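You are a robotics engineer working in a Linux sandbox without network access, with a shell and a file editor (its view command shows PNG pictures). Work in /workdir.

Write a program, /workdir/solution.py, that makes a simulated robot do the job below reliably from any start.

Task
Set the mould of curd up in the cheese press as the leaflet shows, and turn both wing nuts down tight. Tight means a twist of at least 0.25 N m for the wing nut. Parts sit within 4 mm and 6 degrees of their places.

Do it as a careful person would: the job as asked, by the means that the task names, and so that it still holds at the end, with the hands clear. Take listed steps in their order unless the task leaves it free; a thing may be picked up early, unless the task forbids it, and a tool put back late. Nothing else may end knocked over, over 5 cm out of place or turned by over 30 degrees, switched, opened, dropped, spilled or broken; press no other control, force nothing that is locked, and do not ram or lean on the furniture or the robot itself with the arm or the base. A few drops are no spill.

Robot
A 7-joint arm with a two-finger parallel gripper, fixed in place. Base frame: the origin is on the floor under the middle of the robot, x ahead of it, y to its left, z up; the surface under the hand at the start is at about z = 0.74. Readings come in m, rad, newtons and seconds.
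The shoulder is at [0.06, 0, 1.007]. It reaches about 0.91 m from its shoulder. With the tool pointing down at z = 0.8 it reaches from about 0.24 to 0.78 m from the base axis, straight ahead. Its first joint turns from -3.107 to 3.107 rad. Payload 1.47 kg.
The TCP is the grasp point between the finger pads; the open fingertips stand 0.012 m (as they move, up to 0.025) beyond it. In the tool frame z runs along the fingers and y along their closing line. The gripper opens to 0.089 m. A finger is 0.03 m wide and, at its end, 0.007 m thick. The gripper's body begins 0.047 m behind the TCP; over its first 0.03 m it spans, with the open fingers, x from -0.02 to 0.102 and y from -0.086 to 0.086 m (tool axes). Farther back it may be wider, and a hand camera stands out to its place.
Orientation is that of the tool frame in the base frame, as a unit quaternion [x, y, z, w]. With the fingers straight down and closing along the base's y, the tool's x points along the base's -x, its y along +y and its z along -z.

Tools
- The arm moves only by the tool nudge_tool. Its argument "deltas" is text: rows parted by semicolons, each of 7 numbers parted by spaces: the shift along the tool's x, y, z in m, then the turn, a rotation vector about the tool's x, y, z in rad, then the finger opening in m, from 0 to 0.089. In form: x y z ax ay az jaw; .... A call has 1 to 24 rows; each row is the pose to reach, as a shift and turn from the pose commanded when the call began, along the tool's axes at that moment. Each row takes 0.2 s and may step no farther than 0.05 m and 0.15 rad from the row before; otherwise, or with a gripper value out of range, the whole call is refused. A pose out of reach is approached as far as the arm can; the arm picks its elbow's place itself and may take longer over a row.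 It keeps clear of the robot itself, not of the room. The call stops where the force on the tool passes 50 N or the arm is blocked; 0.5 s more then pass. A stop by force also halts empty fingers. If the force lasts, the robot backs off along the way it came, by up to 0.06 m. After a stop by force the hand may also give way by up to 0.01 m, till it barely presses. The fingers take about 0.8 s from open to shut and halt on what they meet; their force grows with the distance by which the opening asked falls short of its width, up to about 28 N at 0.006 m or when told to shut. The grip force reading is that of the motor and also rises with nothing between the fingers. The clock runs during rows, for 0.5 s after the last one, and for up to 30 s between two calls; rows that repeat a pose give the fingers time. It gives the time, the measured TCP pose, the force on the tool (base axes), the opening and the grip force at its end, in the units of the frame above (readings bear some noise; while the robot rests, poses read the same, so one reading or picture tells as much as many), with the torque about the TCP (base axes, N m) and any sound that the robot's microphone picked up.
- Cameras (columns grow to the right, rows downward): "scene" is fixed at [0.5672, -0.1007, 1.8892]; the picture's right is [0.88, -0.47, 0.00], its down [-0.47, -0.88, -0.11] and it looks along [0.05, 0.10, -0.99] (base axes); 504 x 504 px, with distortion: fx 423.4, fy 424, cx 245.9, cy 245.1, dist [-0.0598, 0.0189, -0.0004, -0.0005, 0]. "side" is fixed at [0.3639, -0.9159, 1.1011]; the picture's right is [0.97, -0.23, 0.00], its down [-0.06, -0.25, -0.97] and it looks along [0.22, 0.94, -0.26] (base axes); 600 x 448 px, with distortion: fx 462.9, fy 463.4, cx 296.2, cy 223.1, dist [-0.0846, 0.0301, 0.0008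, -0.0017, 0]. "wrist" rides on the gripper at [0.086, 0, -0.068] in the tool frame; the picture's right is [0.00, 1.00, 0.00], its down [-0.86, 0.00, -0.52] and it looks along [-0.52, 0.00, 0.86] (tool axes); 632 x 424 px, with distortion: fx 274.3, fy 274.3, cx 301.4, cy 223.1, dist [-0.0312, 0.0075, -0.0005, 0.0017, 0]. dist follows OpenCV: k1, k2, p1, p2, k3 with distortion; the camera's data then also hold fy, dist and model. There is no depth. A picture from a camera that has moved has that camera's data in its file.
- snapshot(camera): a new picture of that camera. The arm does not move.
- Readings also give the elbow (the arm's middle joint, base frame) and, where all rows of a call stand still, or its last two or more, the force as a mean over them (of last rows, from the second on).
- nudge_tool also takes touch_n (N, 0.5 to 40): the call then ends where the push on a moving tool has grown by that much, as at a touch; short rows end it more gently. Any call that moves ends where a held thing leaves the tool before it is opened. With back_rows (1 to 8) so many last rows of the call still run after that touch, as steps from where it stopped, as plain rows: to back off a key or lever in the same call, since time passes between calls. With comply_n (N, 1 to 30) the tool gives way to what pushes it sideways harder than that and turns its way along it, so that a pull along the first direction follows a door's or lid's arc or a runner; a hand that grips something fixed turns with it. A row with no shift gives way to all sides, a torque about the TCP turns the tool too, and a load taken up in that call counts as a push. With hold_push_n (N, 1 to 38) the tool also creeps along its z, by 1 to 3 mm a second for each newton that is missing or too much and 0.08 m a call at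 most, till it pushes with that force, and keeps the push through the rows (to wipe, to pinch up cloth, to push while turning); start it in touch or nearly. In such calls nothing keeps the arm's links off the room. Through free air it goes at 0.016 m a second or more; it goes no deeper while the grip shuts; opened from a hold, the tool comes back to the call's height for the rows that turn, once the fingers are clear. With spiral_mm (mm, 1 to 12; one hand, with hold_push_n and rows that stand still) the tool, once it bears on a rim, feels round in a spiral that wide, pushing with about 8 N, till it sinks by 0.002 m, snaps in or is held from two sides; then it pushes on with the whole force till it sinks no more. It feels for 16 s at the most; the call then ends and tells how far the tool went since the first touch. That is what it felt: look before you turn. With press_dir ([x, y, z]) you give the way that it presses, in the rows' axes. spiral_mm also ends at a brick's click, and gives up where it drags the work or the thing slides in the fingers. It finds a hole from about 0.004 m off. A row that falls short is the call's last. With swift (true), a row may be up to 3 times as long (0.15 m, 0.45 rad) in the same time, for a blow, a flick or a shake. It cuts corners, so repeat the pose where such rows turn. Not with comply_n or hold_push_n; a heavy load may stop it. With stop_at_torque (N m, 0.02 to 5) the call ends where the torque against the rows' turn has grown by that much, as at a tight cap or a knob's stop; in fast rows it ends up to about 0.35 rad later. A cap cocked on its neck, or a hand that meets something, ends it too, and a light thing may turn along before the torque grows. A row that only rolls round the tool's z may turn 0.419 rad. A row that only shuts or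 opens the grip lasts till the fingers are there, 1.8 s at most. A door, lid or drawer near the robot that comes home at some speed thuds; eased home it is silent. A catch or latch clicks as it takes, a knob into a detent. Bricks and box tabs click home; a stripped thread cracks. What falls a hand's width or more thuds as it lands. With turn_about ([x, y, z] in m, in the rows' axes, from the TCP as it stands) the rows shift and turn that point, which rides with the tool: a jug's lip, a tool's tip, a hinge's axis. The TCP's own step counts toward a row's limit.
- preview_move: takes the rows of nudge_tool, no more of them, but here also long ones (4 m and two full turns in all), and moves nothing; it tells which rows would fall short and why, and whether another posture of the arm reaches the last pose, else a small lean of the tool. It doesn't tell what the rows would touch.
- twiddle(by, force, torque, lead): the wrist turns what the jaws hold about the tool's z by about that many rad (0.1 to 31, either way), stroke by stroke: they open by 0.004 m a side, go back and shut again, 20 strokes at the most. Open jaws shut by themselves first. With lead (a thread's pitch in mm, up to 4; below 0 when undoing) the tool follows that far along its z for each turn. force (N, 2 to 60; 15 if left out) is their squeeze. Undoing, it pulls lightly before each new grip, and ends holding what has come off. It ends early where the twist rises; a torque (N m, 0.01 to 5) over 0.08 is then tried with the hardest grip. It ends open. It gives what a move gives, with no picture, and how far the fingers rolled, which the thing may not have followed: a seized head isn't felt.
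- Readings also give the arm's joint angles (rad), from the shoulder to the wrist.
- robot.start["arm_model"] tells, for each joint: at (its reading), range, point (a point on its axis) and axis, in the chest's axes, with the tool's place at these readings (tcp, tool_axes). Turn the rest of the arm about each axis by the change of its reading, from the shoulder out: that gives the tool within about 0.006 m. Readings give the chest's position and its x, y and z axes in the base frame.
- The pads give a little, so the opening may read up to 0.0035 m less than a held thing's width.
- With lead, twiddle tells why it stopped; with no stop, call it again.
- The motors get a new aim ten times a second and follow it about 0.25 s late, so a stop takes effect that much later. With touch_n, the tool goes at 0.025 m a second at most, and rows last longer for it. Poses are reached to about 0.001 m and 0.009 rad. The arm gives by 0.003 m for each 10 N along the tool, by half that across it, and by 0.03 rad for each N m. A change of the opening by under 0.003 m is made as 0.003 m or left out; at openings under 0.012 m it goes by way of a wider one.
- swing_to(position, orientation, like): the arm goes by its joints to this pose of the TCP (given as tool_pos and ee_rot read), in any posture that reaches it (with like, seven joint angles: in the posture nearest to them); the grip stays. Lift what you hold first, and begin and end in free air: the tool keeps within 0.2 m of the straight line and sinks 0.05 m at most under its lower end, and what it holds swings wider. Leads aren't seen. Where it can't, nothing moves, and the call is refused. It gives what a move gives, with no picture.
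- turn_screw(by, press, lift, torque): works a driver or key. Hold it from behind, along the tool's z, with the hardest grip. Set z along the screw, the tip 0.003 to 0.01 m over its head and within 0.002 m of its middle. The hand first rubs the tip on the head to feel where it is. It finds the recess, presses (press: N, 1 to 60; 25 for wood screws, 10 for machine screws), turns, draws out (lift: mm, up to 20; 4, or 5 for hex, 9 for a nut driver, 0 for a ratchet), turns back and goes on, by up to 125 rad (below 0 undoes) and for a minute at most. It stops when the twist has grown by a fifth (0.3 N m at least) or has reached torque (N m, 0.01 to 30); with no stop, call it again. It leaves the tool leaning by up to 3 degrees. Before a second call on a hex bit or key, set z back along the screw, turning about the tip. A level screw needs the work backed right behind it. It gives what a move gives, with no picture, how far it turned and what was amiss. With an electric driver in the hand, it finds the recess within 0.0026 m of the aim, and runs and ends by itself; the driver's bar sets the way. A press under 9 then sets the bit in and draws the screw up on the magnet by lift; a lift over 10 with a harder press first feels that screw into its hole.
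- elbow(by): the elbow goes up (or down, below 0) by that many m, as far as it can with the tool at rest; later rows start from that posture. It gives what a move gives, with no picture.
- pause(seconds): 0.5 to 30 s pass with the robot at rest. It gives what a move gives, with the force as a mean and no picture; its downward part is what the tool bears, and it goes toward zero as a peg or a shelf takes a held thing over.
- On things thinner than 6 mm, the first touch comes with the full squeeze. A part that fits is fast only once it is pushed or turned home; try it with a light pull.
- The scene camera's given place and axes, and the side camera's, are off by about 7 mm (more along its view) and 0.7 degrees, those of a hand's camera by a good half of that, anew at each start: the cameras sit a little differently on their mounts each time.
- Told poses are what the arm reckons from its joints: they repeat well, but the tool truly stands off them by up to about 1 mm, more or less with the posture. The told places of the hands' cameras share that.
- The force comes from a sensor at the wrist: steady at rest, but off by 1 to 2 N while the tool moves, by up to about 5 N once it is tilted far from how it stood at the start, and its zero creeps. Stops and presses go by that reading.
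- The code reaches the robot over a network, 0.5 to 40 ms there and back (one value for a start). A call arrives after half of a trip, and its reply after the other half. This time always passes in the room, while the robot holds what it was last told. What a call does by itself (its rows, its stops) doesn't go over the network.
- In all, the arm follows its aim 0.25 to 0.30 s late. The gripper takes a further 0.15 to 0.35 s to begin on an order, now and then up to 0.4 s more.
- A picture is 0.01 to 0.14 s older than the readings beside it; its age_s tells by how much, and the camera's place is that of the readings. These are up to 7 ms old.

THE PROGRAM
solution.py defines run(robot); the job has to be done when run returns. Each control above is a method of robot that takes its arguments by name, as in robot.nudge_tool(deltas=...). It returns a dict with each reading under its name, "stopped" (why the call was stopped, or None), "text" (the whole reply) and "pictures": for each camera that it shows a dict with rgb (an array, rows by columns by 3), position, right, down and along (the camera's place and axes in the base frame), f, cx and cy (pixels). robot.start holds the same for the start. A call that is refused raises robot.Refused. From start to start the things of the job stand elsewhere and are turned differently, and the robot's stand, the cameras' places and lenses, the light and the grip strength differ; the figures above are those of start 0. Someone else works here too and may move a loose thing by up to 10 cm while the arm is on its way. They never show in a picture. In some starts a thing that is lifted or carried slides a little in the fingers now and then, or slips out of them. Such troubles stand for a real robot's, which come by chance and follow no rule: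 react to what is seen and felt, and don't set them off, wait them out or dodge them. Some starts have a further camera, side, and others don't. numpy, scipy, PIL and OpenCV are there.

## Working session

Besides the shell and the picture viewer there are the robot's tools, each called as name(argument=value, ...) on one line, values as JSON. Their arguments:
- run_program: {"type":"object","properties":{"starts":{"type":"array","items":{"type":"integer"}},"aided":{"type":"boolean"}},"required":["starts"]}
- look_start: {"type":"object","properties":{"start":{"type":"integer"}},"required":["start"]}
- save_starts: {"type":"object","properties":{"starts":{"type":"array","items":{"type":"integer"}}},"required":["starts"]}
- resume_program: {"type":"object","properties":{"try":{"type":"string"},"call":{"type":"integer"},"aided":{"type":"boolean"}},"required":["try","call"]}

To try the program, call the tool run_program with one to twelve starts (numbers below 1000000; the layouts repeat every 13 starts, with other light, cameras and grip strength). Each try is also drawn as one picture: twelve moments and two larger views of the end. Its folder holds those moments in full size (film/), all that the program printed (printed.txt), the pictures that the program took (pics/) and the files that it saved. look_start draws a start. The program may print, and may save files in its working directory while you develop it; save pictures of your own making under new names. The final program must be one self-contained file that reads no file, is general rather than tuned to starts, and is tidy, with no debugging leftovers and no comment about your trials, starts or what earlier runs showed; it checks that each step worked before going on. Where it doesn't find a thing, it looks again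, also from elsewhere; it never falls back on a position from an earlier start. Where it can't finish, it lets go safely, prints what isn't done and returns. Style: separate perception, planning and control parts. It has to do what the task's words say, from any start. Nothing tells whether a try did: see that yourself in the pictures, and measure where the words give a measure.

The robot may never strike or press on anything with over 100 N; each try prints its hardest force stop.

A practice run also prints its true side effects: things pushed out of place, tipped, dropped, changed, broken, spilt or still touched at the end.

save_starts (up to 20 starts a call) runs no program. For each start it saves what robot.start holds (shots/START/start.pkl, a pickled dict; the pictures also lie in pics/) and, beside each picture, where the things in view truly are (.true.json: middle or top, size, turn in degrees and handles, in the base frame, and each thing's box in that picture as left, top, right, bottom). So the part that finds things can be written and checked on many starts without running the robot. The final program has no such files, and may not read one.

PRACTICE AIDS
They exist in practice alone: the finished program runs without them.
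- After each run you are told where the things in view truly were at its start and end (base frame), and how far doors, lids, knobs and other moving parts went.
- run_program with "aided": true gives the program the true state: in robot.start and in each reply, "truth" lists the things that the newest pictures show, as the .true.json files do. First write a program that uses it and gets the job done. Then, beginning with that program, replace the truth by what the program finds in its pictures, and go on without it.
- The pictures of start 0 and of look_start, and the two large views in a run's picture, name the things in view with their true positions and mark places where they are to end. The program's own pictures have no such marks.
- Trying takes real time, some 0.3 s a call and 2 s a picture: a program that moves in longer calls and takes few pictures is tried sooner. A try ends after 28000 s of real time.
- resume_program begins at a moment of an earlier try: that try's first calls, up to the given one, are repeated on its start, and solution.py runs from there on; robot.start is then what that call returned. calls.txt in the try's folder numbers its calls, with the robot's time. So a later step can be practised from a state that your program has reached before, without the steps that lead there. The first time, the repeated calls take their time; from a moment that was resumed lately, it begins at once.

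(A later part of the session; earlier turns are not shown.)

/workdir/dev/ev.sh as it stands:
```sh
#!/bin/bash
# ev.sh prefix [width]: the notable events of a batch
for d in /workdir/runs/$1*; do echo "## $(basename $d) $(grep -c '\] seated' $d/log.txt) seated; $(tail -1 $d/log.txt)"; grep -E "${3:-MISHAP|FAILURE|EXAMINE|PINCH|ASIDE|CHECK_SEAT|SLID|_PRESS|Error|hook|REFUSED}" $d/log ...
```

```bash
cd /workdir/dev; cp -r src src_ctx7a; ./ev.sh 019 150; for d in /workdir/runs/019*; do echo $d; grep '] stroke' $d/log.txt | tail -4 | cut -c1-150; done
```

```text
## 019_start16 11 seated; [509] cpu 61 real 1307
[111] MISHAP ( 5: the held thing left the tool; the commanded pose is now the measured one) 
[122] EXAMINE pic 32 fallen False lean 0 [398.9 304.4 758.1] err[-0.1 0.4 0.1] 0.88 0.90 0.83 4s
## 019_start17 11 seated; [450] cpu 41 real 1246
## 019_start21 11 seated; [552] cpu 70 real 1539
[180] MISHAP ( 8: the held thing left the tool; the commanded pose is now the measured one) 
[193] EXAMINE pic 43 fallen False lean 0 [486. 133. 759.7] err[-0.7 -0. -0.3] 0.72 0.76 0.54 1s
[202] MISHAP the spring was not between the fingers 
[213] EXAMINE pic 49 fallen False lean 0 [578.3 142.7 759.7] err[-0.4 0.7 -0.3] 0.75 0.85 0.59 1s
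[342] MISHAP ( 6: the held thing left the tool; the commanded pose is now the measured one) 
[353] EXAMINE pic 81 fallen False lean 0 [480.1 107.2 752.2] err[-0.9 0.2 -0.8] yaw -0.2 0.75 0.85 0.83 7s
## 019_start22 11 seated; [565] cpu 78 real 1465
[25] MISHAP the whey cup was not between the fingers 
[36] EXAMINE pic 12 fallen False lean 0 [582.6 257.8 756.5] err[-0.4 -0.2 -0.5] 0.85 0.99 0.81 4s
[150] MISHAP ( 6: the held thing left the tool; the commanded pose is now the measured one) 
[161] EXAMINE pic 39 fallen False lean 0 [489.6 418. 764. ] err[-0.2 0. -0. ] 0.97 0.40 0.98 3s
[350] MISHAP ( 13: the held thing left the tool; the commanded pose is now the measured one) 
[363] EXAMINE pic 81 fallen False lean 0 [ 561.9 -130.5 752.5] err[-1.1 0.5 -0.5] yaw 0.7 0.73 0.87 0.81 5s
## 019_start23 11 seated; [540] cpu 95 real 1425
[39] MISHAP the whey tray was no longer where it had been 
[50] EXAMINE pic 16 fallen False lean 0 [693.6 232.2 748.9] err[ 0.6 -0.1 -0.1] yaw 0.4 1.00 0.76 0.81 4s
[50] PINCH whey tray ('tilt 0 roll -0.2 bend 1.0 spare 65', 0.003, [0.0, 1.8], ([ 0. , -54.5, 20.7])) 0.2s
[64] ASIDE ('tilt 0 roll -2.1 bend 0.8 spare 111', ([642.9, 191. , 769.4]), 0) 0.5s
[78] EXAMINE pic 23 fallen False lean 0 [696.2 177.8 748.9] err[ 0.5 0.4 -0.1] yaw -0.5 1.00 0.76 0.91 4s
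[166] MISHAP ( 5: the held thing left the tool; the commanded pose is now the measured one) 
[177] EXAMINE pic 45 fallen False lean 0 [631.3 352. 764.1] err[-0.6 1. 0.1] 0.92 0.95 0.98 4s
[211] MISHAP ( 5: the held thing left the tool; the commanded pose is now the measured one) 
[222] EXAMINE pic 57 fallen False lean 0 [ 434.6 -154.6 748.1] err[0.6 0.4 0.1] yaw -0.5 1.00 0.91 0.99 4s
## 019_start24 11 seated; [553] cpu 66 real 1527
[30] SLID whey cup [-1.1 0.1 5.6] [-0. -0.2 0. ] 0.21 0.51 0.64 0.69 0.29 err[ 0.4 1.2 -0.6]
[77] MISHAP ( 9: the held thing left the tool; the commanded pose is now the measured one) 
[88] EXAMINE pic 23 fallen False lean 0 [660. 190.7 776.4] err[0.1 1.7 0.4] 0.88 0.91 0.88 4s
[296] MISHAP ( 4: the held thing left the tool; the commanded pose is now the measured one) 
[307] EXAMINE pic 70 fallen False lean 0 [ 620.6 -286.7 752.4] err[0.6 0.3 0.4] 0.83 0.90 0.90 3s
## 019_start25 11 seated; [477] cpu 68 real 1368
[77] MISHAP ( 12: the held thing left the tool; the commanded pose is now the measured one) 
[88] EXAMINE pic 23 fallen False lean 0 [597.8 84.1 775.3] err[-0.2 0.1 -0.7] 0.88 0.90 0.92 4s
[293] MISHAP (it fell short) clock: 491.2|tool_pos: [0.613, -0.4401, 0.8344]|ee_rot: [-0.454, 0.891, 0.002, 0.001]|force: [0.1, -0.8, 0.6]|moment: [0.
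[304] EXAMINE pic 72 fallen False lean 0 [ 609.2 -445. 759.8] err[ 0.2 0. -1.2] yaw -0.4 0.85 0.79 0.82 4s
## 019_start26 11 seated; [457] cpu 43 real 1339
/workdir/runs/019_start16
[476] stroke 0.082 twist 0.1 z 990.9 [ 0.6 -0.1  0. ]
[484] stroke 0.082 twist 0.51 z 990.4 [ 0.6 -0.1  0. ]
[496] stroke -0.082 twist 0.36 z 989.9 [ 0.6 -0.1  0. ]
[507] stroke 0.082 twist 0.45 z 990.3 [ 0.6 -0.1  0. ]
/workdir/runs/019_start17
[418] stroke -0.082 twist 0.53 z 990.0 [-1. -1.  0.]
[430] stroke 0.082 twist 0.3 z 990.4 [-0.5 -0.7  0. ]
[436] stroke 0.082 twist 0.49 z 990.3 [-0.5 -0.7  0. ]
[448] stroke -0.082 twist 0.42 z 989.8 [-0.5 -0.7  0. ]
/workdir/runs/019_start21
[521] stroke -0.082 twist 0.5 z 989.2 [-0.5 -1.1  0. ]
[532] stroke 0.082 twist 0.22 z 989.7 [-0.6 -1.1  0. ]
[539] stroke 0.082 twist 0.55 z 989.5 [-0.6 -1.1  0. ]
[550] stroke -0.082 twist 0.46 z 989.0 [-0.6 -1.1  0. ]
/workdir/runs/019_start22
[529] stroke -0.082 twist 0.29 z 990.4 [ 0.5 -1.3  0. ]
[539] stroke -0.082 twist 0.26 z 990.4 [ 0.5 -1.3  0. ]
[550] stroke 0.082 twist 0.5 z 990.4 [ 0.5 -1.3  0. ]
[563] stroke -0.082 twist 0.36 z 990.2 [ 0.5 -1.3  0. ]
/workdir/runs/019_start23
[507] stroke -0.082 twist 0.18 z 990.5 [-0.  -0.2  0. ]
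[519] stroke 0.082 twist 0.16 z 991.0 [-0.  -0.1  0. ]
[526] stroke 0.082 twist 0.53 z 990.8 [-0.  -0.1  0. ]
[538] stroke -0.082 twist 0.48 z 990.3 [-0.  -0.1  0. ]
/workdir/runs/019_start24
[513] stroke -0.082 twist 0.39 z 990.4 [ 0.6 -0.5  0. ]
[528] stroke 0.082 twist 0.3 z 991.0 [ 0.6 -0.5  0. ]
[538] stroke 0.082 twist 0.36 z 991.0 [ 0.6 -0.5  0. ]
[551] stroke -0.082 twist 0.36 z 990.2 [ 0.6 -0.5  0. ]
/workdir/runs/019_start25
[444] stroke -0.082 twist 0.09 z 990.3 [-0.6 -0.4  0. ]
[452] stroke -0.082 twist 0.49 z 989.6 [-0.6 -0.4  0. ]
[463] stroke 0.082 twist 0.36 z 990.2 [ 0.  -0.4  0. ]
[475] stroke -0.082 twist 0.43 z 989.5 [ 0.  -0.4  0. ]
/workdir/runs/019_start26
[426] stroke 0.082 twist 0.48 z 989.8 [-0.   0.6  0. ]
[438] stroke -0.082 twist 0.31 z 989.5 [0.  0.6 0. ]
[444] stroke -0.082 twist 0.47 z 989.4 [0.  0.6 0. ]
[455] stroke 0.082 twist 0.42 z 989.7 [0.  0.6 0. ]
```

```bash
cd /workdir/dev; cat src/10_geometry.py src/20_models.py src/30_perception.py
```

```text
"""Sets a mould of curd up in a cheese press and turns its two wing nuts down tight.

The file has five parts: geometry, models of the things, perception (wrist camera),
planning (reach, clearance, grasps, paths) and control (moves, skills, the job).
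Lengths are in metres, angles in radians, poses are 4 x 4 matrices.
"""
from collections import Counter
from contextlib import suppress
from dataclasses import dataclass
from functools import lru_cache, partial
from itertools import product

import cv2
import numpy as np
from scipy.spatial.transform import Rotation

MM = 0.001
DEG = np.pi / 180
UP = np.array([0.0, 0.0, 1.0])


# ======================================================================================
# Geometry
# ======================================================================================

def pose(shift=(0, 0, 0), turn=(0, 0, 0)):
    """The pose with this position and this rotation vector."""
    matrix = np.eye(4)
    matrix[:3, :3] = cv2.Rodrigues(np.asarray(turn, float))[0]
    matrix[:3, 3] = shift
    return matrix


inverse = np.linalg.inv


def apply(matrix, points):
    return np.asarray(points, float) @ matrix[:3, :3].T + matrix[:3, 3]


def moved(matrix, shift=(0, 0, 0), turn=(0, 0, 0)):
    """The pose shifted, and turned about its own origin, along the outer axes."""
    result = pose(turn=turn) @ matrix
    result[:3, 3] = matrix[:3, 3] + shift
    return result


def raised(matrix, height):
    return moved(matrix, height * UP)


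def turn_of(matrix):
    return Rotation.from_matrix(matrix[:3, :3]).as_rotvec()


def yaw_of(matrix):
    return np.arctan2(matrix[1, 0], matrix[0, 0])


def alike(first, second, shift, turn):
    """Whether two poses differ by less than this shift and this turn."""
    change = inverse(first) @ second
    return length(change[:3, 3]) < shift and np.trace(change[:3, :3]) > 1 + 2 * np.cos(turn)


def wrap(angle, period=2 * np.pi):
    return (angle + period / 2) % period - period / 2


def length(vectors):
    return np.linalg.norm(vectors, axis=-1)


def unit(vectors):
    return vectors / np.maximum(length(vectors), 1e-12)[..., None]


def cross(a, b):
    return np.array([a[1] * b[2] - a[2] * b[1], a[2] * b[0] - a[0] * b[2], a[0] * b[1] - a[1] * b[0]])


def heading(angle):
    return np.stack([np.cos(angle), np.sin(angle), np.zeros_like(angle)], axis=-1)


def spaced(low, high, step):
    return np.linspace(low, high, max(2, int(np.ceil(abs(high - low) / step)) + 1))


def _slab(start, way, low, high):
    """Where lines start + t * way enter and leave the range low..high."""
    way = np.where(np.abs(way) < 1e-9, 1e-9, way)
    first, second = (low - start) / way, (high - start) / way
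    return np.minimum(first, second), np.maximum(first, second)


class Box:
    """A solid box, given by its ranges along x, y and z."""

    def __init__(self, x, y, z):
        self.low, self.high = np.sort(np.array([x, y, z], float)).T

    def distance(self, points):
        beyond = np.maximum(self.low - points, points - self.high)
        return length(np.maximum(beyond, 0)) + np.minimum(beyond.max(axis=-1), 0)

    def crossed(self, points, eye):
        """The length of each line from a point to the eye that lies in the solid."""
        enter, leave = _slab(points, eye - points, self.low, self.high)
        share = np.minimum(leave.min(axis=1), 1) - np.maximum(enter.max(axis=1), 0)
        return np.maximum(share, 0) * length(eye - points)

    def skin(self, step):
        grid = np.array(list(product(*(spaced(a, b, step) for a, b in zip(self.low, self.high)))))
        return grid[self.distance(grid) > -1e-6]


class Tube:
    """An upright cylinder, with a bore if inner is given."""

    def __init__(self, outer, z, inner=0.0, at=(0, 0)):
        self.outer, self.inner, self.z, self.at = outer, inner, z, np.array(at, float)

    def distance(self, points):
        radius = length(points[:, :2] - self.at)
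        across = radius - self.outer
        if self.inner:
            across = np.maximum(across, self.inner - radius)
        along = np.maximum(self.z[0] - points[:, 2], points[:, 2] - self.z[1])
        outside = np.hypot(np.maximum(across, 0), np.maximum(along, 0))
        return outside + np.minimum(np.maximum(across, along), 0)

    def crossed(self, points, eye):
        """The length of each line from a point to the eye that lies in the solid."""
        way, start = eye - points, points[:, :2] - self.at
        enter, leave = np.clip(_slab(points[:, 2], way[:, 2], *self.z), 0, 1)
        square = np.maximum((way[:, :2] ** 2).sum(axis=1), 1e-12)
        middle = -(start * way[:, :2]).sum(axis=1) / square

        def within(radius):
            half = middle ** 2 - ((start ** 2).sum(axis=1) - radius ** 2) / square
            half = np.sqrt(np.maximum(half, 0))
            share = np.minimum(leave, middle + half) - np.maximum(enter, middle - half)
            return np.maximum(share, 0)

        return (within(self.outer) - within(self.inner)) * length(way)

    def skin(self, step):
        circles = [radius * heading(spaced(0, 2 * np.pi, step / max(radius, MM))[1:])
                   for radius in spaced(self.inner, self.outer, step)]
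        disc = np.vstack(circles) + [*self.at, 0]
        grid = np.vstack([disc + z * UP for z in spaced(*self.z, step)])
        return grid[self.distance(grid) > -1e-6]


# ======================================================================================
# Models of the things and of the hand
# ======================================================================================
# An edge is a table with one row per sample: its point, its tangent, the way out of the
# face that it bounds, and a tint. The tint weighs red, green and blue so that the sum
# falls on the way out; with ANY, every change of colour counts.

ANY = (0, 0, 0)
WOOD = (1.0, 0, -0.6)
WHITE = (0.3, 0.3, 0.4)
PALE = (0.9, 0.3, -0.3)
GREEN = (-0.4, 1.3, -0.6)
BRASS = (1.0, 0.3, -1.6)
NOT_BLUE = (1.3, 0.2, -0.7)
DARK = (-0.3, -0.3, -0.4)
EDGE_STEP = 2 * MM


def ring(radius, z, tint, at=(0, 0), hole=False):
    count = int(np.clip(2 * np.pi * radius / EDGE_STEP, 28, 90))
    out = heading(np.linspace(0, 2 * np.pi, count, endpoint=False))
    return np.hstack([radius * out + [*at, z], np.cross(UP, out), -out if hole else out,
                      np.tile(tint, (count, 1))])


def line(start, end, out, tint):
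    start, way = np.array(start, float), np.subtract(end, start)
    count = int(np.clip(length(way) / EDGE_STEP, 2, 36))
    points = start + np.outer((np.arange(count) + 0.75) / (count + 0.5), way)
    return np.hstack([points, np.tile([*unit(way), *out, *tint], (count, 1))])


def border(corners, z, tint):
    """Level lines through the corners; the face lies to their left."""
    points = np.array([[x, y, z] for x, y in corners])
    return np.vstack([line(a, b, np.cross(unit(b - a), UP), tint)
                      for a, b in zip(points, points[1:])])


def rectangle(x, y, z, tint):
    return border([(x[0], y[0]), (x[1], y[0]), (x[1], y[1]), (x[0], y[1]), (x[0], y[0])], z, tint)


def coil(radius, heights, wire, tint):
    """The upper and lower edge of a wire that passes through the heights, one turn apart."""
    turns = spaced(0, len(heights) - 1, 0.06)
    out = heading(2 * np.pi * turns)
    middle = radius * out + np.outer(np.interp(turns, range(len(heights)), heights), UP)
    along = unit(np.gradient(middle, axis=0))
    return np.vstack([np.hstack([middle + side * wire / 2, along, np.tile([*side, *tint], (len(turns), 1))])
                      for side in (UP, -UP)])


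def flanks(tube, tint, eye):
    """The two lines along which a cylinder's side turns away from the eye."""
    way = eye[:2] - tube.at
    spread = np.arccos(min(1.0, tube.outer / max(length(way), MM)))
    lines = []
    for out in heading(np.arctan2(way[1], way[0]) + np.array([spread, -spread])):
        foot = tube.outer * out + [*tube.at, 0]
        lines.append(line(foot + tube.z[0] * UP, foot + tube.z[1] * UP, out, tint))
    return np.vstack(lines) if spread > 0.5 else np.empty((0, 12))


def plate_rim(corners, half, tint, eye):
    """The silhouette of an upright plate with these (x, z) corners, given clockwise."""
    points, lines = np.array([[x, 0, z] for x, z in corners]), []
    for start, end in zip(points, points[1:]):
        out = np.cross(unit(end - start), (0, 1, 0))
        face = np.array([0, -half, 0]) * np.sign(eye[1] * (out @ (eye - start)))
        lines.append(line(start + face, end + face, out, tint))
    return np.vstack(lines)


def both(half):
    return -half, half


@dataclass(eq=False)
class Shape:
    """A kind of thing, with its origin under its middle."""
    name: str
    solids: list
    outline: list = ()          # level edges that are seen from above, to find it by
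    details: list = ()          # further edges, to measure it by
    sides: list = ()            # functions that give the edges which depend on the eye's place
    period: float = 0.0         # the turn after which it looks the same; 0 if it is round
    rests: list = ()            # its tilts about x and y, in degrees, when it has fallen
    reversible: bool = False    # it is the same upside down

    def __post_init__(self):
        self.skin = np.vstack([solid.skin(7 * MM) for solid in self.solids])
        self.radius = length(self.skin[:, :2]).max()
        self.height = self.skin[:, 2].max()
        self.bounds = Box(*zip(self.skin.min(axis=0), self.skin.max(axis=0)))
        self.middle = self.height / 2 * UP
        self.size = length(self.skin - self.middle).max()
        self.turns = np.arange(0, 2 * np.pi - 0.01, self.period or 15 * DEG)

    def edges(self, eye):
        return np.vstack([*self.outline, *self.details, *(side(eye) for side in self.sides)])

    def distance(self, points):
        return np.min([solid.distance(points) for solid in self.solids], axis=0)

    def lean(self, cosine):
        """How far it is from upright, given the upward part of its z axis."""
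        return np.arccos(np.clip(np.abs(cosine) if self.reversible else cosine, -1, 1))

    def hides(self, points, eye):
        if not self.bounds.crossed(points, eye).any():
            return np.zeros(len(points), bool)
        return sum(solid.crossed(points, eye) for solid in self.solids) > 1.2 * MM


# The press has its origin on the table midway between its rods, x along their line and
# y toward its back.
ROD_X, ROD_RADIUS, ROD_TOP = 0.082, 0.005, 0.247
PLATE_TOP, RECESS_Y, RECESS_FLOOR = 0.0215, -0.088, 0.0155
PLINTH_TOP, PLINTH_RIM = 0.052, 0.056
TRAY_FLOOR = 0.004
CURD_TOP = 0.042
FOLLOWER_DISC = 0.012
WING_HALF = 0.00225


def _press():
    plate = both(0.108), (-0.122, 0.062)
    x, y = 0.0635, 0.0595
    rods = [Tube(ROD_RADIUS, (PLATE_TOP, ROD_TOP), at=(at, 0)) for at in both(ROD_X)]
    slabs = [Box(*plate, (0, RECESS_FLOOR)), Box(plate[0], (RECESS_Y + 0.022, plate[1][1]), (0, PLATE_TOP)),
             Box(plate[0], (plate[1][0], RECESS_Y - 0.022), (0, PLATE_TOP)),
             *(Box((np.sign(end) * 0.022, end), plate[1], (0, PLATE_TOP)) for end in plate[0])]
    return Shape(
        "press", [*slabs, Box(both(x), both(y), (PLATE_TOP, PLINTH_TOP)), *rods],
        outline=[rectangle(*plate, PLATE_TOP, WOOD),
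                 ring(0.0235, PLATE_TOP, WOOD, (0, RECESS_Y), hole=True),
                 border([(x, -y), (x, y), (-x, y), (-x, -y)], PLINTH_RIM, WOOD)],
        details=[rectangle(*plate, 0, WOOD), *(ring(0.0041, ROD_TOP, ANY, rod.at) for rod in rods)],
        sides=[partial(flanks, Tube(0.0046, (0.19, ROD_TOP - 2 * MM), at=rod.at), ANY) for rod in rods],
        period=2 * np.pi)


def _leaflet():
    half, depth, top = 0.21, 0.14, 0.265
    steps = [Box(both(half), (depth * k / 10, depth * (k + 1) / 10), (top * k / 10, top * (k + 1) / 10))
             for k in range(10)]
    slopes = [line((x, 0, 0), (x, depth / 2, top / 2), (np.sign(x), 0, 0), PALE) for x in both(half)]
    foot = border([(-half, 0), (half, 0)], MM, PALE)
    return Shape("leaflet", steps, outline=[foot, *slopes], period=2 * np.pi)


def _board():
    face, top = (both(0.115), both(0.045)), 0.008
    return Shape("peg board", [Box(*face, (0, top))], outline=[rectangle(*face, top, WOOD)],
                 period=np.pi)


def _cup():
    wall = Tube(0.0222, (0, 0.033), 0.0205)
    return Shape("whey cup", [wall, Tube(0.0205, (0, 0.002))], outline=[ring(0.0205, 0.033, NOT_BLUE)],
                 details=[ring(0.022, 0.001, ANY)], sides=[partial(flanks, wall, ANY)])


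def _fallen_cup():
    return Shape("whey cup", CUP.solids, CUP.outline, [*CUP.details, ring(0.0222, 0.033, ANY)], CUP.sides,
                 rests=[(30, 0), (90, 0), (180, 0)])


def _tray():
    x, y, top, spout, lip = 0.056, 0.052, 0.0176, 0.012, -0.078
    corners = [(spout, lip), (spout, -y), (x, -y), (x, y), (-x, y), (-x, -y), (-spout, -y),
               (-spout, lip)]
    walls = [Box((side * x, side * (x - 3 * MM)), both(y), (0, top)) for side in (-1, 1)]
    walls += [Box(both(x), (side * y, side * (y - 3 * MM)), (0, top)) for side in (-1, 1)]
    return Shape("whey tray", [Box(both(x), both(y), (0, TRAY_FLOOR)), *walls,
                               Box(both(spout), (lip, -y), (0, top))],
                 outline=[border(corners, top, PALE)], period=2 * np.pi,
                 rests=[(15, 0), (-15, 0), (0, 15), (0, -15)])


def _mould():
    wall = Tube(0.041, (0, 0.072), 0.0385)
    return Shape("mould", [wall, Tube(0.0385, (0, CURD_TOP - MM))], outline=[ring(0.0411, 0.072, PALE)],
                 details=[ring(0.0379, CURD_TOP, ANY), ring(0.0408, 0.002, ANY)],
                 sides=[partial(flanks, wall, ANY)], rests=[(18, 0), (90, 0)])


def _follower():
    disc, knob = Tube(0.037, (0.002, FOLLOWER_DISC)), Tube(0.009, (FOLLOWER_DISC, 0.033))
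    return Shape("follower", [Tube(0.035, (0, 0.002)), disc, knob, Tube(0.007, (0.033, 0.036))],
                 outline=[ring(0.0368, FOLLOWER_DISC, GREEN)],
                 details=[ring(0.0069, 0.036, ANY), ring(0.0368, 0.002, GREEN)], sides=[partial(flanks, knob, ANY)],
                 rests=[(20, 0), (50, 0), (140, 0)])


def _block():
    wall = Tube(0.025, (0, 0.048), 0.0115)
    return Shape("pusher block", [wall],
                 outline=[ring(0.025, 0.048, WOOD), ring(0.0095, 0.046, WOOD, hole=True)],
                 details=[ring(0.025, 0, WOOD)], sides=[partial(flanks, wall, WOOD)],
                 rests=[(25, 0), (90, 0)], reversible=True)


def _bar():
    face, top = (both(0.102), both(0.017)), 0.016
    holes = [ring(0.0058, top, WOOD, (x, 0), hole=True) for x in both(ROD_X)]
    return Shape("press bar", [Box(*face, (0, top))], outline=[rectangle(*face, top, WOOD), *holes],
                 details=[rectangle(*face, 0, WOOD)], period=np.pi, rests=[(0, 10), (0, 25), (90, 0)],
                 reversible=True)


def _spring():
    wall = Tube(0.0112, (0, 0.037), 0.0084)
    return Shape("spring", [wall, Tube(0.0097, (0.039, 0.04), 0.009)],
                 outline=[ring(0.0104, 0.0384, WHITE), ring(0.0084, 0.0384, WHITE, hole=True)],
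                 sides=[partial(flanks, wall, ANY)], reversible=True)


def _fallen_spring():
    heights = [0.0017, *np.linspace(0.0051, 0.0349, 7), 0.0383]
    return Shape("spring", [Tube(0.0112, (0, 0.04))], details=[coil(0.0105, heights, 0.0025, WHITE)],
                 sides=[partial(flanks, Tube(0.0103, (0.002, 0.038)), ANY)], rests=[(50, 0), (90, 0)])


def _washer():
    return Shape("washer", [Tube(0.015, (0, 0.008), 0.0068)],
                 outline=[ring(0.0151, 0.008, WHITE), ring(0.0053, 0.007, WHITE, hole=True)],
                 details=[ring(0.015, 0, ANY)], rests=[(20, 0), (55, 0), (90, 0)], reversible=True)


def _nut():
    hub, half = Tube(0.0105, (0, 0.0147), 0.0055), WING_HALF
    corners = [(0.0105, 0.0147), (0.0173, 0.026), (0.0235, 0.026), (0.026, 0.022)]
    rise, crest, fall = ([line((end * a[0], side * half, a[1]), (end * b[0], side * half, b[1]),
                               (0, side, 0), tint) for end, side in product((-1, 1), (-1, 1))]
                         for a, b, tint in zip(corners, corners[1:], (ANY, BRASS, ANY)))
    wings = [Box((end * near, end * far), both(half), z) for end in (-1, 1)
             for near, far, z in [(0.0105, 0.0173, (0.006, 0.0147)), (0.0173, 0.0235, (0.013, 0.025)),
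                                  (0.0235, 0.025, (0.016, 0.022))]]
    return Shape("wing nut", [hub, *wings],
                 outline=[ring(0.0105, 0.0147, BRASS), ring(0.0055, 0.0147, WOOD, hole=True), *crest],
                 details=rise + fall, sides=[partial(flanks, hub, ANY)], period=np.pi)


def _fallen_nut():
    wing = [(0.0105, 0.0163), (0.0182, 0.0265), (0.0247, 0.0258), (0.0259, 0.0164), (0.0198, 0.006),
            (0.0105, 0.003)]
    wings = wing, [(-x, z) for x, z in reversed(wing)]
    return Shape("wing nut", NUT.solids, details=[ring(0.0105, z, ANY) for z in (0, 0.015)],
                 sides=[partial(plate_rim, corners, WING_HALF, BRASS) for corners in wings],
                 period=np.pi, rests=[(35, 0), (90, 0), (125, 0), (180, 0)])


PRESS, LEAFLET, BOARD = _press(), _leaflet(), _board()
CUP, TRAY, MOULD, FOLLOWER, BLOCK = _cup(), _tray(), _mould(), _follower(), _block()
BAR, SPRING, WASHER, NUT = _bar(), _spring(), _washer(), _nut()
FALLEN = {CUP: _fallen_cup(), SPRING: _fallen_spring(), NUT: _fallen_nut()}     # they show other edges then


WIDE_OPEN, PAD_HALF = 0.089, 0.016


def finger_swing(gap):
    """How far out and how far forward a finger's outer joint stands at this opening."""
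    out = gap / 2 - 0.009
    return out + 0.035, np.sqrt(0.055 ** 2 - out ** 2) - 0.091


def finger_reach(gap):
    """How far the fingertips stand beyond the TCP."""
    return finger_swing(gap)[1] + 0.061


PALM = [Box(both(0.023), both(0.053), (-0.075, -0.047)),
        Box(both(0.031), both(0.053), (-0.11, -0.075)),
        Box(both(0.038), both(0.051), (-0.18, -0.11)),
        Box((-0.059, -0.03), both(0.017), (-0.127, -0.082))]
CAMERA = [Box((0.078, 0.113), both(0.014), (-0.1, -0.062)),
          Box((0.03, 0.085), both(0.006), (-0.135, -0.092))]


@lru_cache(maxsize=None)
def _hand_shapes(millimetres):
    half = millimetres * MM / 2
    out, forward = finger_swing(2 * half)
    tip = finger_reach(2 * half)
    fingers, rims = [], []
    for side in (-1, 1):
        pad, back, shank = side * (half + np.array([-0.0005, 0.007, 0.0081]))
        end = tip - 0.0021
        rims += [line((-0.0131, pad, end - 0.03), (-0.0131, pad, end - 0.003), (-1, 0, 0), DARK),
                 line((-0.012, pad, end), (0.012, pad, end), UP, DARK),
                 line((0.016, back, end - 0.013), (0.016, back, end - MM), (0, side, 0), DARK),
                 line((0.016, shank, end - 0.033), (0.016, shank, end - 0.02), (0, side, 0), DARK)]
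        fingers += [
            Box(both(0.016), (side * half, side * (half + 0.007)), (tip - 0.015, tip)),
            Box(both(0.016), (side * half, side * (half + 0.013)), (tip - 0.058, tip - 0.015)),
            Box(both(0.016), (side * half, side * out), (forward, tip - 0.04)),
            Box(both(0.007), (side * 0.04, side * (out + 0.022)), (forward - 0.03, forward + 0.008))]
    return Shape("fingers", fingers + PALM[:1], details=rims), Shape("hand", fingers + PALM + CAMERA)


def finger_shape(gap):
    """The fingers and their knuckles, in the tool's frame."""
    return _hand_shapes(round(gap / MM))[0]


def hand_shape(gap):
    """The fingers with the palm and the camera, in the tool's frame."""
    return _hand_shapes(round(gap / MM))[1]


# ======================================================================================
# Perception
# ======================================================================================

class Picture:
    """A picture, with its lens and the pose that the robot told for its camera."""

    def __init__(self, data, tool=None, gap=0.0):
        self.rgb = cv2.GaussianBlur(np.asarray(data["rgb"], np.float32), (0, 0), 0.7)
        self.focal = np.array([data["f"], data.get("fy", data["f"])])
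        self.centre = np.array([data["cx"], data["cy"]])
        self.distortion = np.array(data.get("dist", np.zeros(5)), float)
        axes = np.column_stack([data["right"], data["down"], data["along"]])
        self.told = pose(data["position"], Rotation.from_matrix(axes).as_rotvec())
        self.tool, self.gap = tool, gap

    def project(self, points):
        """The pixels of points that are given in the camera's frame."""
        depth = np.maximum(points[..., 2], MM)
        x, y = np.clip(points[..., 0] / depth, -3, 3), np.clip(points[..., 1] / depth, -3, 3)
        k1, k2, p1, p2, k3 = self.distortion
        r2 = x * x + y * y
        radial = 1 + r2 * (k1 + r2 * (k2 + r2 * k3))
        bent = np.stack([x * radial + 2 * p1 * x * y + p2 * (r2 + 2 * x * x),
                         y * radial + 2 * p2 * x * y + p1 * (r2 + 2 * y * y)], axis=-1)
        return bent * self.focal + self.centre

    def trace(self, edges, to_camera):
        """The pixels of a model's edges, and their tangents and outward normals in the picture."""
        pixels, ahead, outside = (self.project(apply(to_camera, edges[:, :3] + 0.2 * MM * way))
                                  for way in (0, edges[:, 3:6], edges[:, 6:9]))
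        tangent = unit(ahead - pixels)
        normal = tangent[:, ::-1] * [1, -1]
        normal[((outside - pixels) * normal).sum(axis=1) < 0] *= -1
        return pixels, tangent, normal

    def holds(self, pixels):
        return np.all((pixels > 3) & (pixels < np.array(self.rgb.shape[1::-1]) - 4), axis=-1)

    def shows(self, points, screens):
        """Which points are in view and behind none of the screens, all in the camera's frame."""
        seen = (points[:, 2] > 0.02) & self.holds(self.project(points))
        for screen in screens:
            back = inverse(screen.pose)
            seen[seen] = ~screen.shape.hides(apply(back, points[seen]), back[:3, 3])
        return seen

    def colours(self, pixels):
        return cv2.remap(self.rgb, pixels.astype(np.float32), None, cv2.INTER_LINEAR,
                         borderMode=cv2.BORDER_REPLICATE)

    def grain(self, blur):
        """The way in which the colour changes at each pixel, as a vector at twice its angle."""
        along_y, along_x = np.gradient(self.rgb, axis=(0, 1))
        change = along_x + 1j * along_y
        light = cv2.GaussianBlur(self.rgb.mean(axis=2), (0, 0), 2) + 40
        doubled = (change ** 2).sum(axis=2) / ((np.abs(change) ** 2).sum(axis=2) + (0.06 * light) ** 2)
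        return cv2.GaussianBlur(np.float32(np.dstack([doubled.real, doubled.imag])), (0, 0), blur)


class EdgeMatch:
    """The picture's edges that lie next to a model's edges, within so many pixels."""
    LEAST_CONTRAST = 0.022
    AMPLE_CONTRAST = 0.12
    MOST_SKEW = 0.8

    def __init__(self, picture, edges, to_camera, reach):
        self.picture, self.points = picture, edges[:, :3]
        pixels, tangent, normal = picture.trace(edges, to_camera)

        steps = np.arange(-reach - 1, reach + 1.01, 0.5)
        scan = pixels[:, None] + steps[:, None] * normal[:, None]
        profile = np.mean([picture.colours(scan + side * tangent[:, None])
                           for side in (-1, 0, 1)], axis=0)
        fall = profile[:, :-2] - profile[:, 2:]
        tint = edges[:, None, 9:]
        contrast = np.where(tint.any(axis=2), (fall * tint).sum(axis=2), 0.6 * length(fall))
        contrast /= profile.mean(axis=(1, 2))[:, None] + 40

        before, here, after = contrast[:, :-2], contrast[:, 1:-1], contrast[:, 2:]
        steps = steps[2:-2]
        peak = (here >= before) & (here > after) & (here > self.LEAST_CONTRAST)
        merit = peak * np.tanh(here / self.AMPLE_CONTRAST) * np.exp(-0.7 * (steps / reach) ** 2)
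        best = np.arange(len(pixels)), merit.argmax(axis=1)
        bend = np.minimum(before[best] - 2 * here[best] + after[best], -1e-9)
        offset = steps[best[1]] + np.clip(0.25 * (before[best] - after[best]) / bend, -0.5, 0.5)

        self.weight = peak[best] * np.sqrt(np.tanh(np.abs(here[best]) / self.AMPLE_CONTRAST))
        self.tangent, self.normal, self.found = tangent, normal, pixels + offset[:, None] * normal

    def misses(self, to_camera):
        pixels = self.picture.project(apply(to_camera, self.points))
        return ((pixels - self.found) * self.normal).sum(axis=1)

    def agrees(self, to_camera):
        """Which samples lie on an edge of the picture that runs their way."""
        ways = np.stack([self.tangent, self.normal])
        along, across = length(self.picture.colours(self.found + ways) - self.picture.colours(self.found - ways))
        return (self.weight > 0) & (np.abs(self.misses(to_camera)) < 1.0) & (along < self.MOST_SKEW * across)
```

```bash
cd /workdir/dev; cat src/35_eye.py src/36_scene.py
```

```text
@dataclass(eq=False)
class Thing:
    shape: Shape
    pose: np.ndarray
    fallen: bool = False        # it does not stand level on the table, the board or the press

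    @property
    def place(self):
        return self.pose[:3, 3]

    @property
    def middle(self):
        return apply(self.pose, self.shape.middle)

    @property
    def lean(self):
        return self.shape.lean(self.pose[2, 2])

    @property
    def look(self):
        return FALLEN.get(self.shape, self.shape) if self.fallen else self.shape

    @property
    def skin(self):
        return apply(self.pose, self.shape.skin)

    def distance(self, points):
        return self.shape.distance(apply(inverse(self.pose), points))

    def overlaps(self, other):
        """Whether the two would have to stand in one another."""
        apart = length(self.middle - other.middle)
        if apart > self.shape.size + other.shape.size:
            return False
        twin = self.shape is other.shape and apart < 0.012
        return twin or (other.distance(self.skin + 3 * MM * UP) < -MM).mean() > 0.05


@dataclass
class Fit:
    """How well a model lies on the pictures."""
    pose: np.ndarray
    agrees: np.ndarray          # for each sample of its edges in view, whether it was seen there

    @property
    def share(self):
        return self.agrees.sum() / max(len(self.agrees), 40)

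    @property
    def evidence(self):
        return (self.agrees - 0.4).sum()


@dataclass
class Sight:
    """A model in a picture. Given the unknowns, where() gives its pose in the camera's frame."""
    picture: Picture
    shape: Shape
    where: object
    screens: list = ()          # things, in the camera's frame, that may stand before it

    def match(self, unknowns, reach):
        to_camera = self.where(unknowns)
        edges = self.shape.edges(inverse(to_camera)[:3, 3])
        seen = self.picture.shows(apply(to_camera, edges[:, :3]),
                                  [Thing(self.shape, to_camera), *self.screens])
        return EdgeMatch(self.picture, edges[seen], to_camera, reach) if seen.sum() > 7 else None


def adjust(sights, spread, reaches, start=None):
    """The unknowns that lay the models on the pictures' edges, and which samples then agree.

    Each unknown is expected within its spread of zero. The search narrows through the reaches.
    """
    spread = np.asarray(spread, float)
    unknowns = np.zeros(len(spread)) if start is None else np.array(start, float)
    free = np.flatnonzero(spread)
    probes = 1e-6 * np.eye(len(spread))[free]
    for reach in reaches:
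        pairs = [(sight, match) for sight in sights if (match := sight.match(unknowns, reach))]
        if not pairs:
            return unknowns, np.zeros(1, bool)

        def misses(values):
            return np.concatenate([match.misses(sight.where(values)) for sight, match in pairs])

        trust = np.concatenate([match.weight for _, match in pairs])
        miss = misses(unknowns)
        slopes = np.array([misses(unknowns + probe) - miss for probe in probes]).T * 1e6
        step = np.zeros(len(free))
        for _ in range(5):
            weight = trust ** 2 / (1 + ((miss + slopes @ step) / (0.25 * reach)) ** 2)
            pull = spread[free] ** -2.0
            step = -np.linalg.solve((slopes.T * weight) @ slopes + np.diag(pull),
                                    (slopes.T * weight) @ miss + pull * unknowns[free])
        unknowns[free] += step
    return unknowns, np.concatenate([match.agrees(sight.where(unknowns)) for sight, match in pairs])


class Eye:
    """Finds and measures things in the wrist camera's pictures."""
    LEVEL = (0.01, 0.01, 0, 0, 0, 0.2)          # how far a thing on a level top may be off a rough pose
    FREE = (0.01, 0.01, 0.008, 0.2, 0.2, 0.2)   # and one that may lie in any way

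    def __init__(self):
        self.correction = np.eye(4)     # the true camera in the frame of the told one

    def camera(self, picture):
        return picture.told @ self.correction

    def _screens(self, picture, things):
        back = inverse(self.camera(picture))
        things = [*things, Thing(finger_shape(picture.gap), picture.tool)]
        return [Thing(thing.shape, back @ thing.pose) for thing in things]

    def exposed(self, thing, picture, others):
        """The share of a thing's upper half that the picture should show."""
        points = thing.skin[thing.skin[:, 2] >= thing.middle[2]][::3]
        return picture.shows(apply(inverse(self.camera(picture)), points), self._screens(picture, others)).mean()

    def measure(self, shape, rough, pictures, others=(), spread=LEVEL, reaches=(5, 3, 2)):
        """The fit of a thing near a rough pose."""
        def sight(picture):
            back = inverse(self.camera(picture))
            return Sight(picture, shape, lambda x: back @ moved(rough, x[:3], x[3:]),
                         self._screens(picture, others))

        change, agrees = adjust([sight(picture) for picture in pictures], spread, reaches)
        return Fit(moved(rough, change[:3], change[3:]), agrees)

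    def measure_fallen(self, shape, rough, pictures, others, restarts):
        """The best fit in all six ways, from a rough pose and from so many more around it."""
        chance = np.random.default_rng(0)
        fits = [self.measure(shape, rough, pictures, others, self.FREE, (6, 4, 3, 2))]
        for _ in range(restarts):
            best = best_of(fits).pose
            turn = [*chance.normal(0, 0.08, 2), chance.normal(0, 0.15 if shape.period else 2)]
            jolt = pose(shape.middle + chance.normal(0, [0.002, 0.002, 0.004]), turn) @ pose(-shape.middle)
            deeper = chance.normal(0, 0.015) * (best - self.camera(pictures[0]))[:3, 3]
            fits.append(self.measure(shape, moved(best @ jolt, deeper), pictures, others, self.FREE, (6, 4, 3, 2)))
        return best_of(fits)

    def in_hand(self, load, picture, slide, reaches):
        """The fit, in the tool's frame, of a held thing that may have slid down by about so much."""
        tool = inverse(self.camera(picture)) @ picture.tool
        pads = pose((0, 0, finger_reach(picture.gap) - 0.008))
        rough = moved(load.pose, -slide * picture.tool[2, :3])

        def slid(change):
            return pads @ pose(change[:3], change[3:]) @ inverse(pads) @ rough

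        sight = Sight(picture, load.shape, lambda x: tool @ slid(x), self._screens(picture, ()))
        change, agrees = adjust([sight], reaches[0] * np.array([1, 0.2, 1, 2, 15, 2]) * 1e-4, reaches)
        return Fit(slid(change), agrees)

    def align_on_fingers(self, pictures):
        """Finds roughly where the camera sits on the hand from the open fingers."""
        sights = [self._finger_sight(picture) for picture in pictures]
        tries = [adjust(sights, [0.01] * 3 + [0] * 3, (16, 10, 5, 3, 2), [x, y, 0, 0, 0, 0])
                 for x, y in product((-0.005, 0, 0.005), repeat=2)]
        self.correction = self.correction @ pose(max(tries, key=lambda found: found[1].mean())[0][:3])

    def _finger_sight(self, picture):
        tool = inverse(self.camera(picture)) @ picture.tool
        return Sight(picture, finger_shape(picture.gap), lambda x: inverse(pose(x[:3], x[3:6])) @ tool)

    def calibrate(self, press, pictures):
        """Finds the camera's mount and fits the press together, from pictures taken all round it."""
        def sight(picture):
            back = inverse(self.camera(picture))
            return Sight(picture, PRESS,
                         lambda x: inverse(pose(x[:3], x[3:6])) @ back @ moved(press, x[6:9], x[9] * UP),
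                         self._screens(picture, ()))

        sights = [*map(sight, pictures), *map(self._finger_sight, pictures)]
        change, agrees = adjust(sights, [0.003] * 3 + [0.01] * 3 + [0.01] * 3 + [0.1], (7, 5, 3, 2, 2))
        self.correction = self.correction @ pose(change[:3], change[3:6])
        return Fit(moved(press, change[6:9], change[9] * UP), agrees)

    def paleness(self, points, pictures):
        """The share of those points in view that look white or light grey."""
        pale = []
        for picture in pictures:
            pixels = picture.project(apply(inverse(self.camera(picture)), points))
            colours = picture.colours(pixels[None])[0][picture.holds(pixels)]
            pale += list(colours.min(axis=1) > np.maximum(0.75 * colours.max(axis=1), 70))
        return sum(pale) / max(len(pale), 1)

    def _slopes(self, picture, grid, z, tint):
        """How a tint falls along x and y, softly capped, in the picture laid on a level plane."""
        points = apply(inverse(self.camera(picture)), grid + z * UP)
        pixels = picture.project(points)
        colours = picture.colours(pixels)
        plain = cv2.GaussianBlur(colours @ np.float32(tint), (0, 0), 0.8)
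        light = cv2.GaussianBlur(colours.mean(axis=2), (0, 0), 2) + 40
        along_y, along_x = np.gradient(-plain)
        scale = (picture.holds(pixels) & (points[..., 2] > 0.02)) / (np.hypot(along_x, along_y) + 0.05 * light)
        return np.float32(along_x * scale), np.float32(along_y * scale)

    def propose(self, shape, picture, centre, radius, count):
        """Level poses around the centre, at its height, where the shape's outline fits best."""
        cell = float(np.clip(shape.radius / 25, 1.0 * MM, 5 * MM))
        margin = int(shape.radius / cell) + 2
        span = np.arange(-int(radius / cell) - margin, int(radius / cell) + margin + 1) * cell
        grid = np.stack([*np.meshgrid(span, span), np.zeros((len(span),) * 2)], axis=-1) + centre
        outline = np.vstack(shape.outline)
        outline = outline[::max(1, len(outline) // 45)]
        planes = [(round(row[2], 4), tuple(row[9:])) for row in outline]
        slopes = {plane: self._slopes(picture, grid, *plane) for plane in set(planes)}

        size = len(span) - 2 * margin
        best, best_yaw = np.full((size, size), -np.inf, np.float32), np.zeros((size, size))
        for yaw in np.arange(0, shape.period or 1e-3, 1.6 * cell / shape.radius):
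            turn = pose(turn=yaw * UP)
            cells = np.rint(apply(turn, outline[:, :3])[:, :2] / cell).astype(int) + margin
            score = np.zeros((size, size), np.float32)
            for (x, y), out, plane in zip(cells, apply(turn, outline[:, 6:9]), planes):
                for slope, share in zip(slopes[plane], out):
                    cv2.scaleAdd(slope[y:y + size, x:x + size], share, score, score)
            best_yaw[score > best] = yaw
            np.maximum(best, score, out=best)

        poses = []
        for _ in range(count):
            y, x = np.unravel_index(best.argmax(), best.shape)
            if best[y, x] < 0.15 * len(outline):
                break
            poses.append(pose(grid[y + margin, x + margin], best_yaw[y, x] * UP))
            cv2.circle(best, (int(x), int(y)), 6, -1.0, -1)
        return poses

    def search(self, shape, pictures, centre, radius, others=(), count=4):
        """The fits of such a thing that may stand level within the radius."""
        return [self.measure(shape, rough, pictures, others) for picture in pictures
                for rough in self.propose(shape, picture, centre, radius, count)]

    def propose_fallen(self, shape, picture, spots, spacing):
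        """Rough poses of a thing that has fallen near one of the spots of a grid, the best first."""
        back, cell = inverse(self.camera(picture)), max(2.5 * MM, shape.radius / 20)
        grain = picture.grain(0.5 * cell / MM)
        span = spaced(-spacing / 2, spacing / 2, cell)
        offsets = np.array(list(product(span, span, [0])))
        found = []
        for tilts, spot in product(shape.rests, spots):
            rest = pose(turn=np.array([*tilts, 0]) * DEG) @ pose(-shape.middle)
            middle = spot - apply(rest, shape.skin)[:, 2].min() * UP
            centre = picture.project(apply(back, middle))
            if not picture.holds(centre):
                continue
            shifts, tries = picture.project(apply(back, middle + offsets)) - centre, []
            for yaw in np.arange(0, 2 * np.pi, 2.2 * cell / max(shape.radius, 0.02)):
                rough = pose(middle, yaw * UP) @ rest
                eye = inverse(back @ rough)[:3, 3]
                edges = shape.edges(eye)[::2]
                pixels, _, normal = picture.trace(edges[~shape.hides(edges[:, :3], eye)], back @ rough)
                if len(pixels) > 11:
                    wanted = (normal @ [1, 1j]) ** 2
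                    seen = cv2.remap(grain, np.float32(shifts[:, None] + pixels), None, cv2.INTER_LINEAR)
                    scores = (seen[..., 0] @ wanted.real + seen[..., 1] @ wanted.imag) / len(pixels)
                    tries.append((scores.max(), moved(rough, offsets[scores.argmax()])))
            found += sorted(tries, key=lambda pair: -pair[0])[:3]
        return [rough for _, rough in sorted(found, key=lambda pair: -pair[0])]


def best_of(fits):
    return max(fits, key=lambda fit: fit.evidence)


class Scene:
    """The things that have been seen, and where they are."""
    SURE = 0.55         # the share of a thing's edges that has to be seen to find it
    LIKELY = 0.35       # and to confirm it where it is expected
    CLEARLY = 0.15      # by how much it has to be greater to show that a thing has shifted
    NEAR = (8, 5, 3, 2)

    def __init__(self, eye, table):
        self.eye, self.table = eye, table
        self.press = None
        self.loose, self.seated = [], []
        self.last_seen = {}     # for each shape, the place at which one was last lost sight of
        self.footing = []       # points of the table on which something has been seen to stand

    def things(self, but=None):
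        return [thing for thing in (self.press, *self.seated, *self.loose) if thing not in (but, None)]

    def stock(self, shape):
        return [thing for thing in self.loose if thing.shape is shape]

    def forget(self, thing):
        """Notes that it is no longer known how and just where a thing lies."""
        self.loose = [other for other in self.loose if other is not thing]
        self.seated = [other for other in self.seated if other is not thing]
        self.last_seen[thing.shape] = thing.middle

    def on_table(self, place):
        hull = cv2.convexHull(np.float32(self.footing))
        return cv2.pointPolygonTest(hull, (float(place[0]), float(place[1])), False) >= 0

    def ground(self, place):
        """The height of the top on which a loose thing would stand there."""
        foot = np.array([[place[0], place[1], self.table + MM]])
        tops = {BOARD: BOARD.height, PRESS: PLATE_TOP}
        return self.table + max([tops[thing.shape] for thing in self.things()
                                 if thing.shape in tops and thing.distance(foot)[0] < 0], default=0)

    def _credible(self, shape, fits):
        """The fits that are sure and lie in no known thing, the best first."""
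        return [fit for fit in sorted(fits, key=lambda fit: -fit.evidence)
                if fit.share >= self.SURE and not any(map(Thing(shape, fit.pose).overlaps, self.things()))]

    def standing(self, shape, pictures, centre, radius):
        """The fits of such things that stand level in free places within the radius."""
        small = shape.radius < BOARD.radius / 2
        fits = []
        for top in (0, BOARD.height, PLATE_TOP) if small else (0,):
            middle = np.array([centre[0], centre[1], self.table + top])
            fits += self.eye.search(shape, pictures, middle, radius, self.things())
        return self._credible(shape, [fit for fit in fits
                                      if abs(self.ground(fit.pose[:3, 3]) - fit.pose[2, 3]) < MM])

    def lying(self, shape, picture, centre, radius):
        """The fits of such things that lie in any way, on the table or on other things."""
        look, spacing, spots = FALLEN.get(shape, shape), 0.08, []
        skins = np.vstack([thing.skin for thing in self.things() if thing.shape is not LEAFLET])
        span = np.arange(-int(radius / spacing), int(radius / spacing) + 1) * spacing
        for x, y in product(centre[0] + span, centre[1] + span):
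            heights = skins[np.abs(skins[:, :2] - [x, y]).max(axis=1) < spacing / 2, 2] - self.table
            spots += [np.array([x, y, self.table + 0.004 + 0.03 * level])
                      for level in {0, *np.rint(heights / 0.03)}]
        return self._credible(shape, [self.eye.measure_fallen(look, rough, [picture], self.things(), 3)
                                      for rough in self.eye.propose_fallen(look, picture, spots, spacing)[:40]])

    def discover(self, shape, pictures, centre, radius, most):
        """Adds standing things of the shape, as far as they are seen, till there are so many."""
        if len(self.stock(shape)) >= most:
            return
        for fit in self.standing(shape, pictures, centre, radius):
            thing = Thing(shape, fit.pose)
            if shape is LEAFLET and not self._faces_robot(thing, pictures):
                continue
            if len(self.stock(shape)) < most and not any(map(thing.overlaps, self.loose)):
                self.loose.append(thing)
                self.footing.append(thing.place[:2])

    def _faces_robot(self, leaflet, pictures):
        white = self.eye.paleness(leaflet.skin[::20], pictures) > 0.5
        return white and leaflet.pose[:2, 1] @ unit(leaflet.place[:2]) > 0.3

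    def suspects(self, shape, picture, centre):
        """The places where one picture seems to show one more such thing, the likeliest first."""
        fits = self.standing(shape, [picture], centre, 0.2) + self.lying(shape, picture, centre, 0.2)
        places = []
        for fit in sorted(fits, key=lambda fit: -fit.share * fit.evidence):
            place = apply(fit.pose, shape.middle)
            if all(length(place - other) > 0.03 for other in places):
                places.append(place)
        return places

    def _borne_out(self, thing, pictures):
        """Whether a thing rests on something and shows in more than one picture."""
        gap = min(thing.skin[:, 2].min() - self.table, *(other.distance(thing.skin).min() for other in self.things()))
        shares = [self.eye.measure(thing.look, thing.pose, [picture], self.things(), reaches=(2,)).share
                  for picture in pictures]
        return abs(gap) < 0.005 and sorted(shares)[-2] > (self.LIKELY + self.SURE) / 2

    def examine(self, shape, pictures, place):
        """Adds and gives the thing at a place, if close pictures from several sides bear it out."""
        look, others = FALLEN.get(shape, shape), self.things()
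        fits = [self.eye.measure_fallen(look, fit.pose, pictures, others, 3)
                for picture in pictures for fit in self.lying(shape, picture, place, 0)[:3]]
        if fits:
            fits.append(self.eye.measure_fallen(look, best_of(fits).pose, pictures, others, 25))
        finds = [(fit.share, Thing(shape, fit.pose)) for fit in self.standing(shape, pictures, place, 0.04)[:1]]
        for fit in self._credible(shape, fits)[:1]:
            thing = Thing(shape, fit.pose, fallen=True)
            finds.append((fit.share - np.interp(thing.lean, (0.1, 0.2, 0.7), (0.3, 0.06, 0)), thing))
        for _, thing in sorted(finds, key=lambda find: -find[0]):
            if self._borne_out(thing, pictures):
                self.loose.append(thing)
                return thing
        return None

    def in_view(self, thing, picture):
        return self.eye.exposed(thing, picture, self.things(but=thing)) > 0.7

    def refresh(self, picture):
        """Measures the loose things in view anew, and follows those that have been moved."""
        for thing in [thing for thing in self.loose if thing.shape is not LEAFLET and not thing.fallen]:
            if self.in_view(thing, picture) and not self.confirm(thing, [picture], self.SURE):
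                self.loose.remove(thing)
                elsewhere = self.standing(thing.shape, [picture], thing.place, 0.13)
                thing.pose = elsewhere[0].pose if elsewhere else thing.pose
                self.loose.append(thing)

    def confirm(self, thing, pictures, least=LIKELY):
        """Measures a thing where it is expected. Tells whether it is there."""
        fit = best_of(self.eye.measure(look, thing.pose, pictures, self.things(but=thing), reaches=reaches)
                      for look in {thing.shape, thing.look} for reaches in (self.NEAR, self.NEAR[-2:]))
        if fit.share >= least:
            thing.pose = fit.pose
        return fit.share >= least

    def confirm_press(self, picture, held=()):
        """Measures the press anew. Tells whether it is still there or close by."""
        old, others = self.press.pose, [*self.things(but=self.press), *held]
        still = self.eye.measure(PRESS, old, [picture], others, (0.5 * MM, 0.5 * MM, 0, 0, 0, 0.002), (2, 2))
        shifted = self.eye.measure(PRESS, old, [picture], others, reaches=(12, *self.NEAR))
        if shifted.share > max(still.share + self.CLEARLY, self.SURE):
            self._move_press(shifted.pose)
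            return True
        if still.share >= self.LIKELY:
            self._move_press(moved(still.pose, (old - still.pose)[:3, 3] / 2))
        return still.share >= 0.8 * self.LIKELY

    def follow_press(self, pictures, held=()):
        """Looks for the press all round its last place. Tells whether it was found."""
        others = [*self.loose, *held]
        roughs = [fit.pose for fit in self.eye.search(PRESS, pictures, self.press.place, 0.15, others)]
        fit = best_of(self.eye.measure(PRESS, rough, pictures, others + self._filling(rough))
                      for rough in (self.press.pose, *roughs))
        if fit.share >= self.LIKELY:
            self._move_press(fit.pose)
        return fit.share >= self.LIKELY

    def _filling(self, new):
        """The seated parts as they would stand with the press in a new pose."""
        return [Thing(thing.shape, new @ inverse(self.press.pose) @ thing.pose) for thing in self.seated]

    def _move_press(self, new):
        for thing, shifted in zip(self.seated, self._filling(new)):
            thing.pose = shifted.pose
        self.press.pose = new

    def follow_turn(self, thing, picture):
        """Measures how a thing is turned about its upright axis. Tells whether it was seen."""
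        fit = best_of(self.eye.measure(thing.shape, pose(thing.place, yaw * UP), [picture])
                      for yaw in np.arange(0, thing.shape.period, 0.2))
        if fit.share >= self.LIKELY:
            thing.pose = pose(thing.place, yaw_of(fit.pose) * UP)
        return fit.share >= self.LIKELY

    def follow_slide(self, load, picture):
        """Corrects the pose of the held thing if it has clearly slid in the fingers."""
        still = self.eye.in_hand(load, picture, 0, (2, 2))
        slid = best_of(self.eye.in_hand(load, picture, slide * MM, self.NEAR) for slide in (0, 4, 8, 12))
        if slid.share > max(1.8 * still.share, self.LIKELY + 0.1):
            load.pose = slid.pose
```

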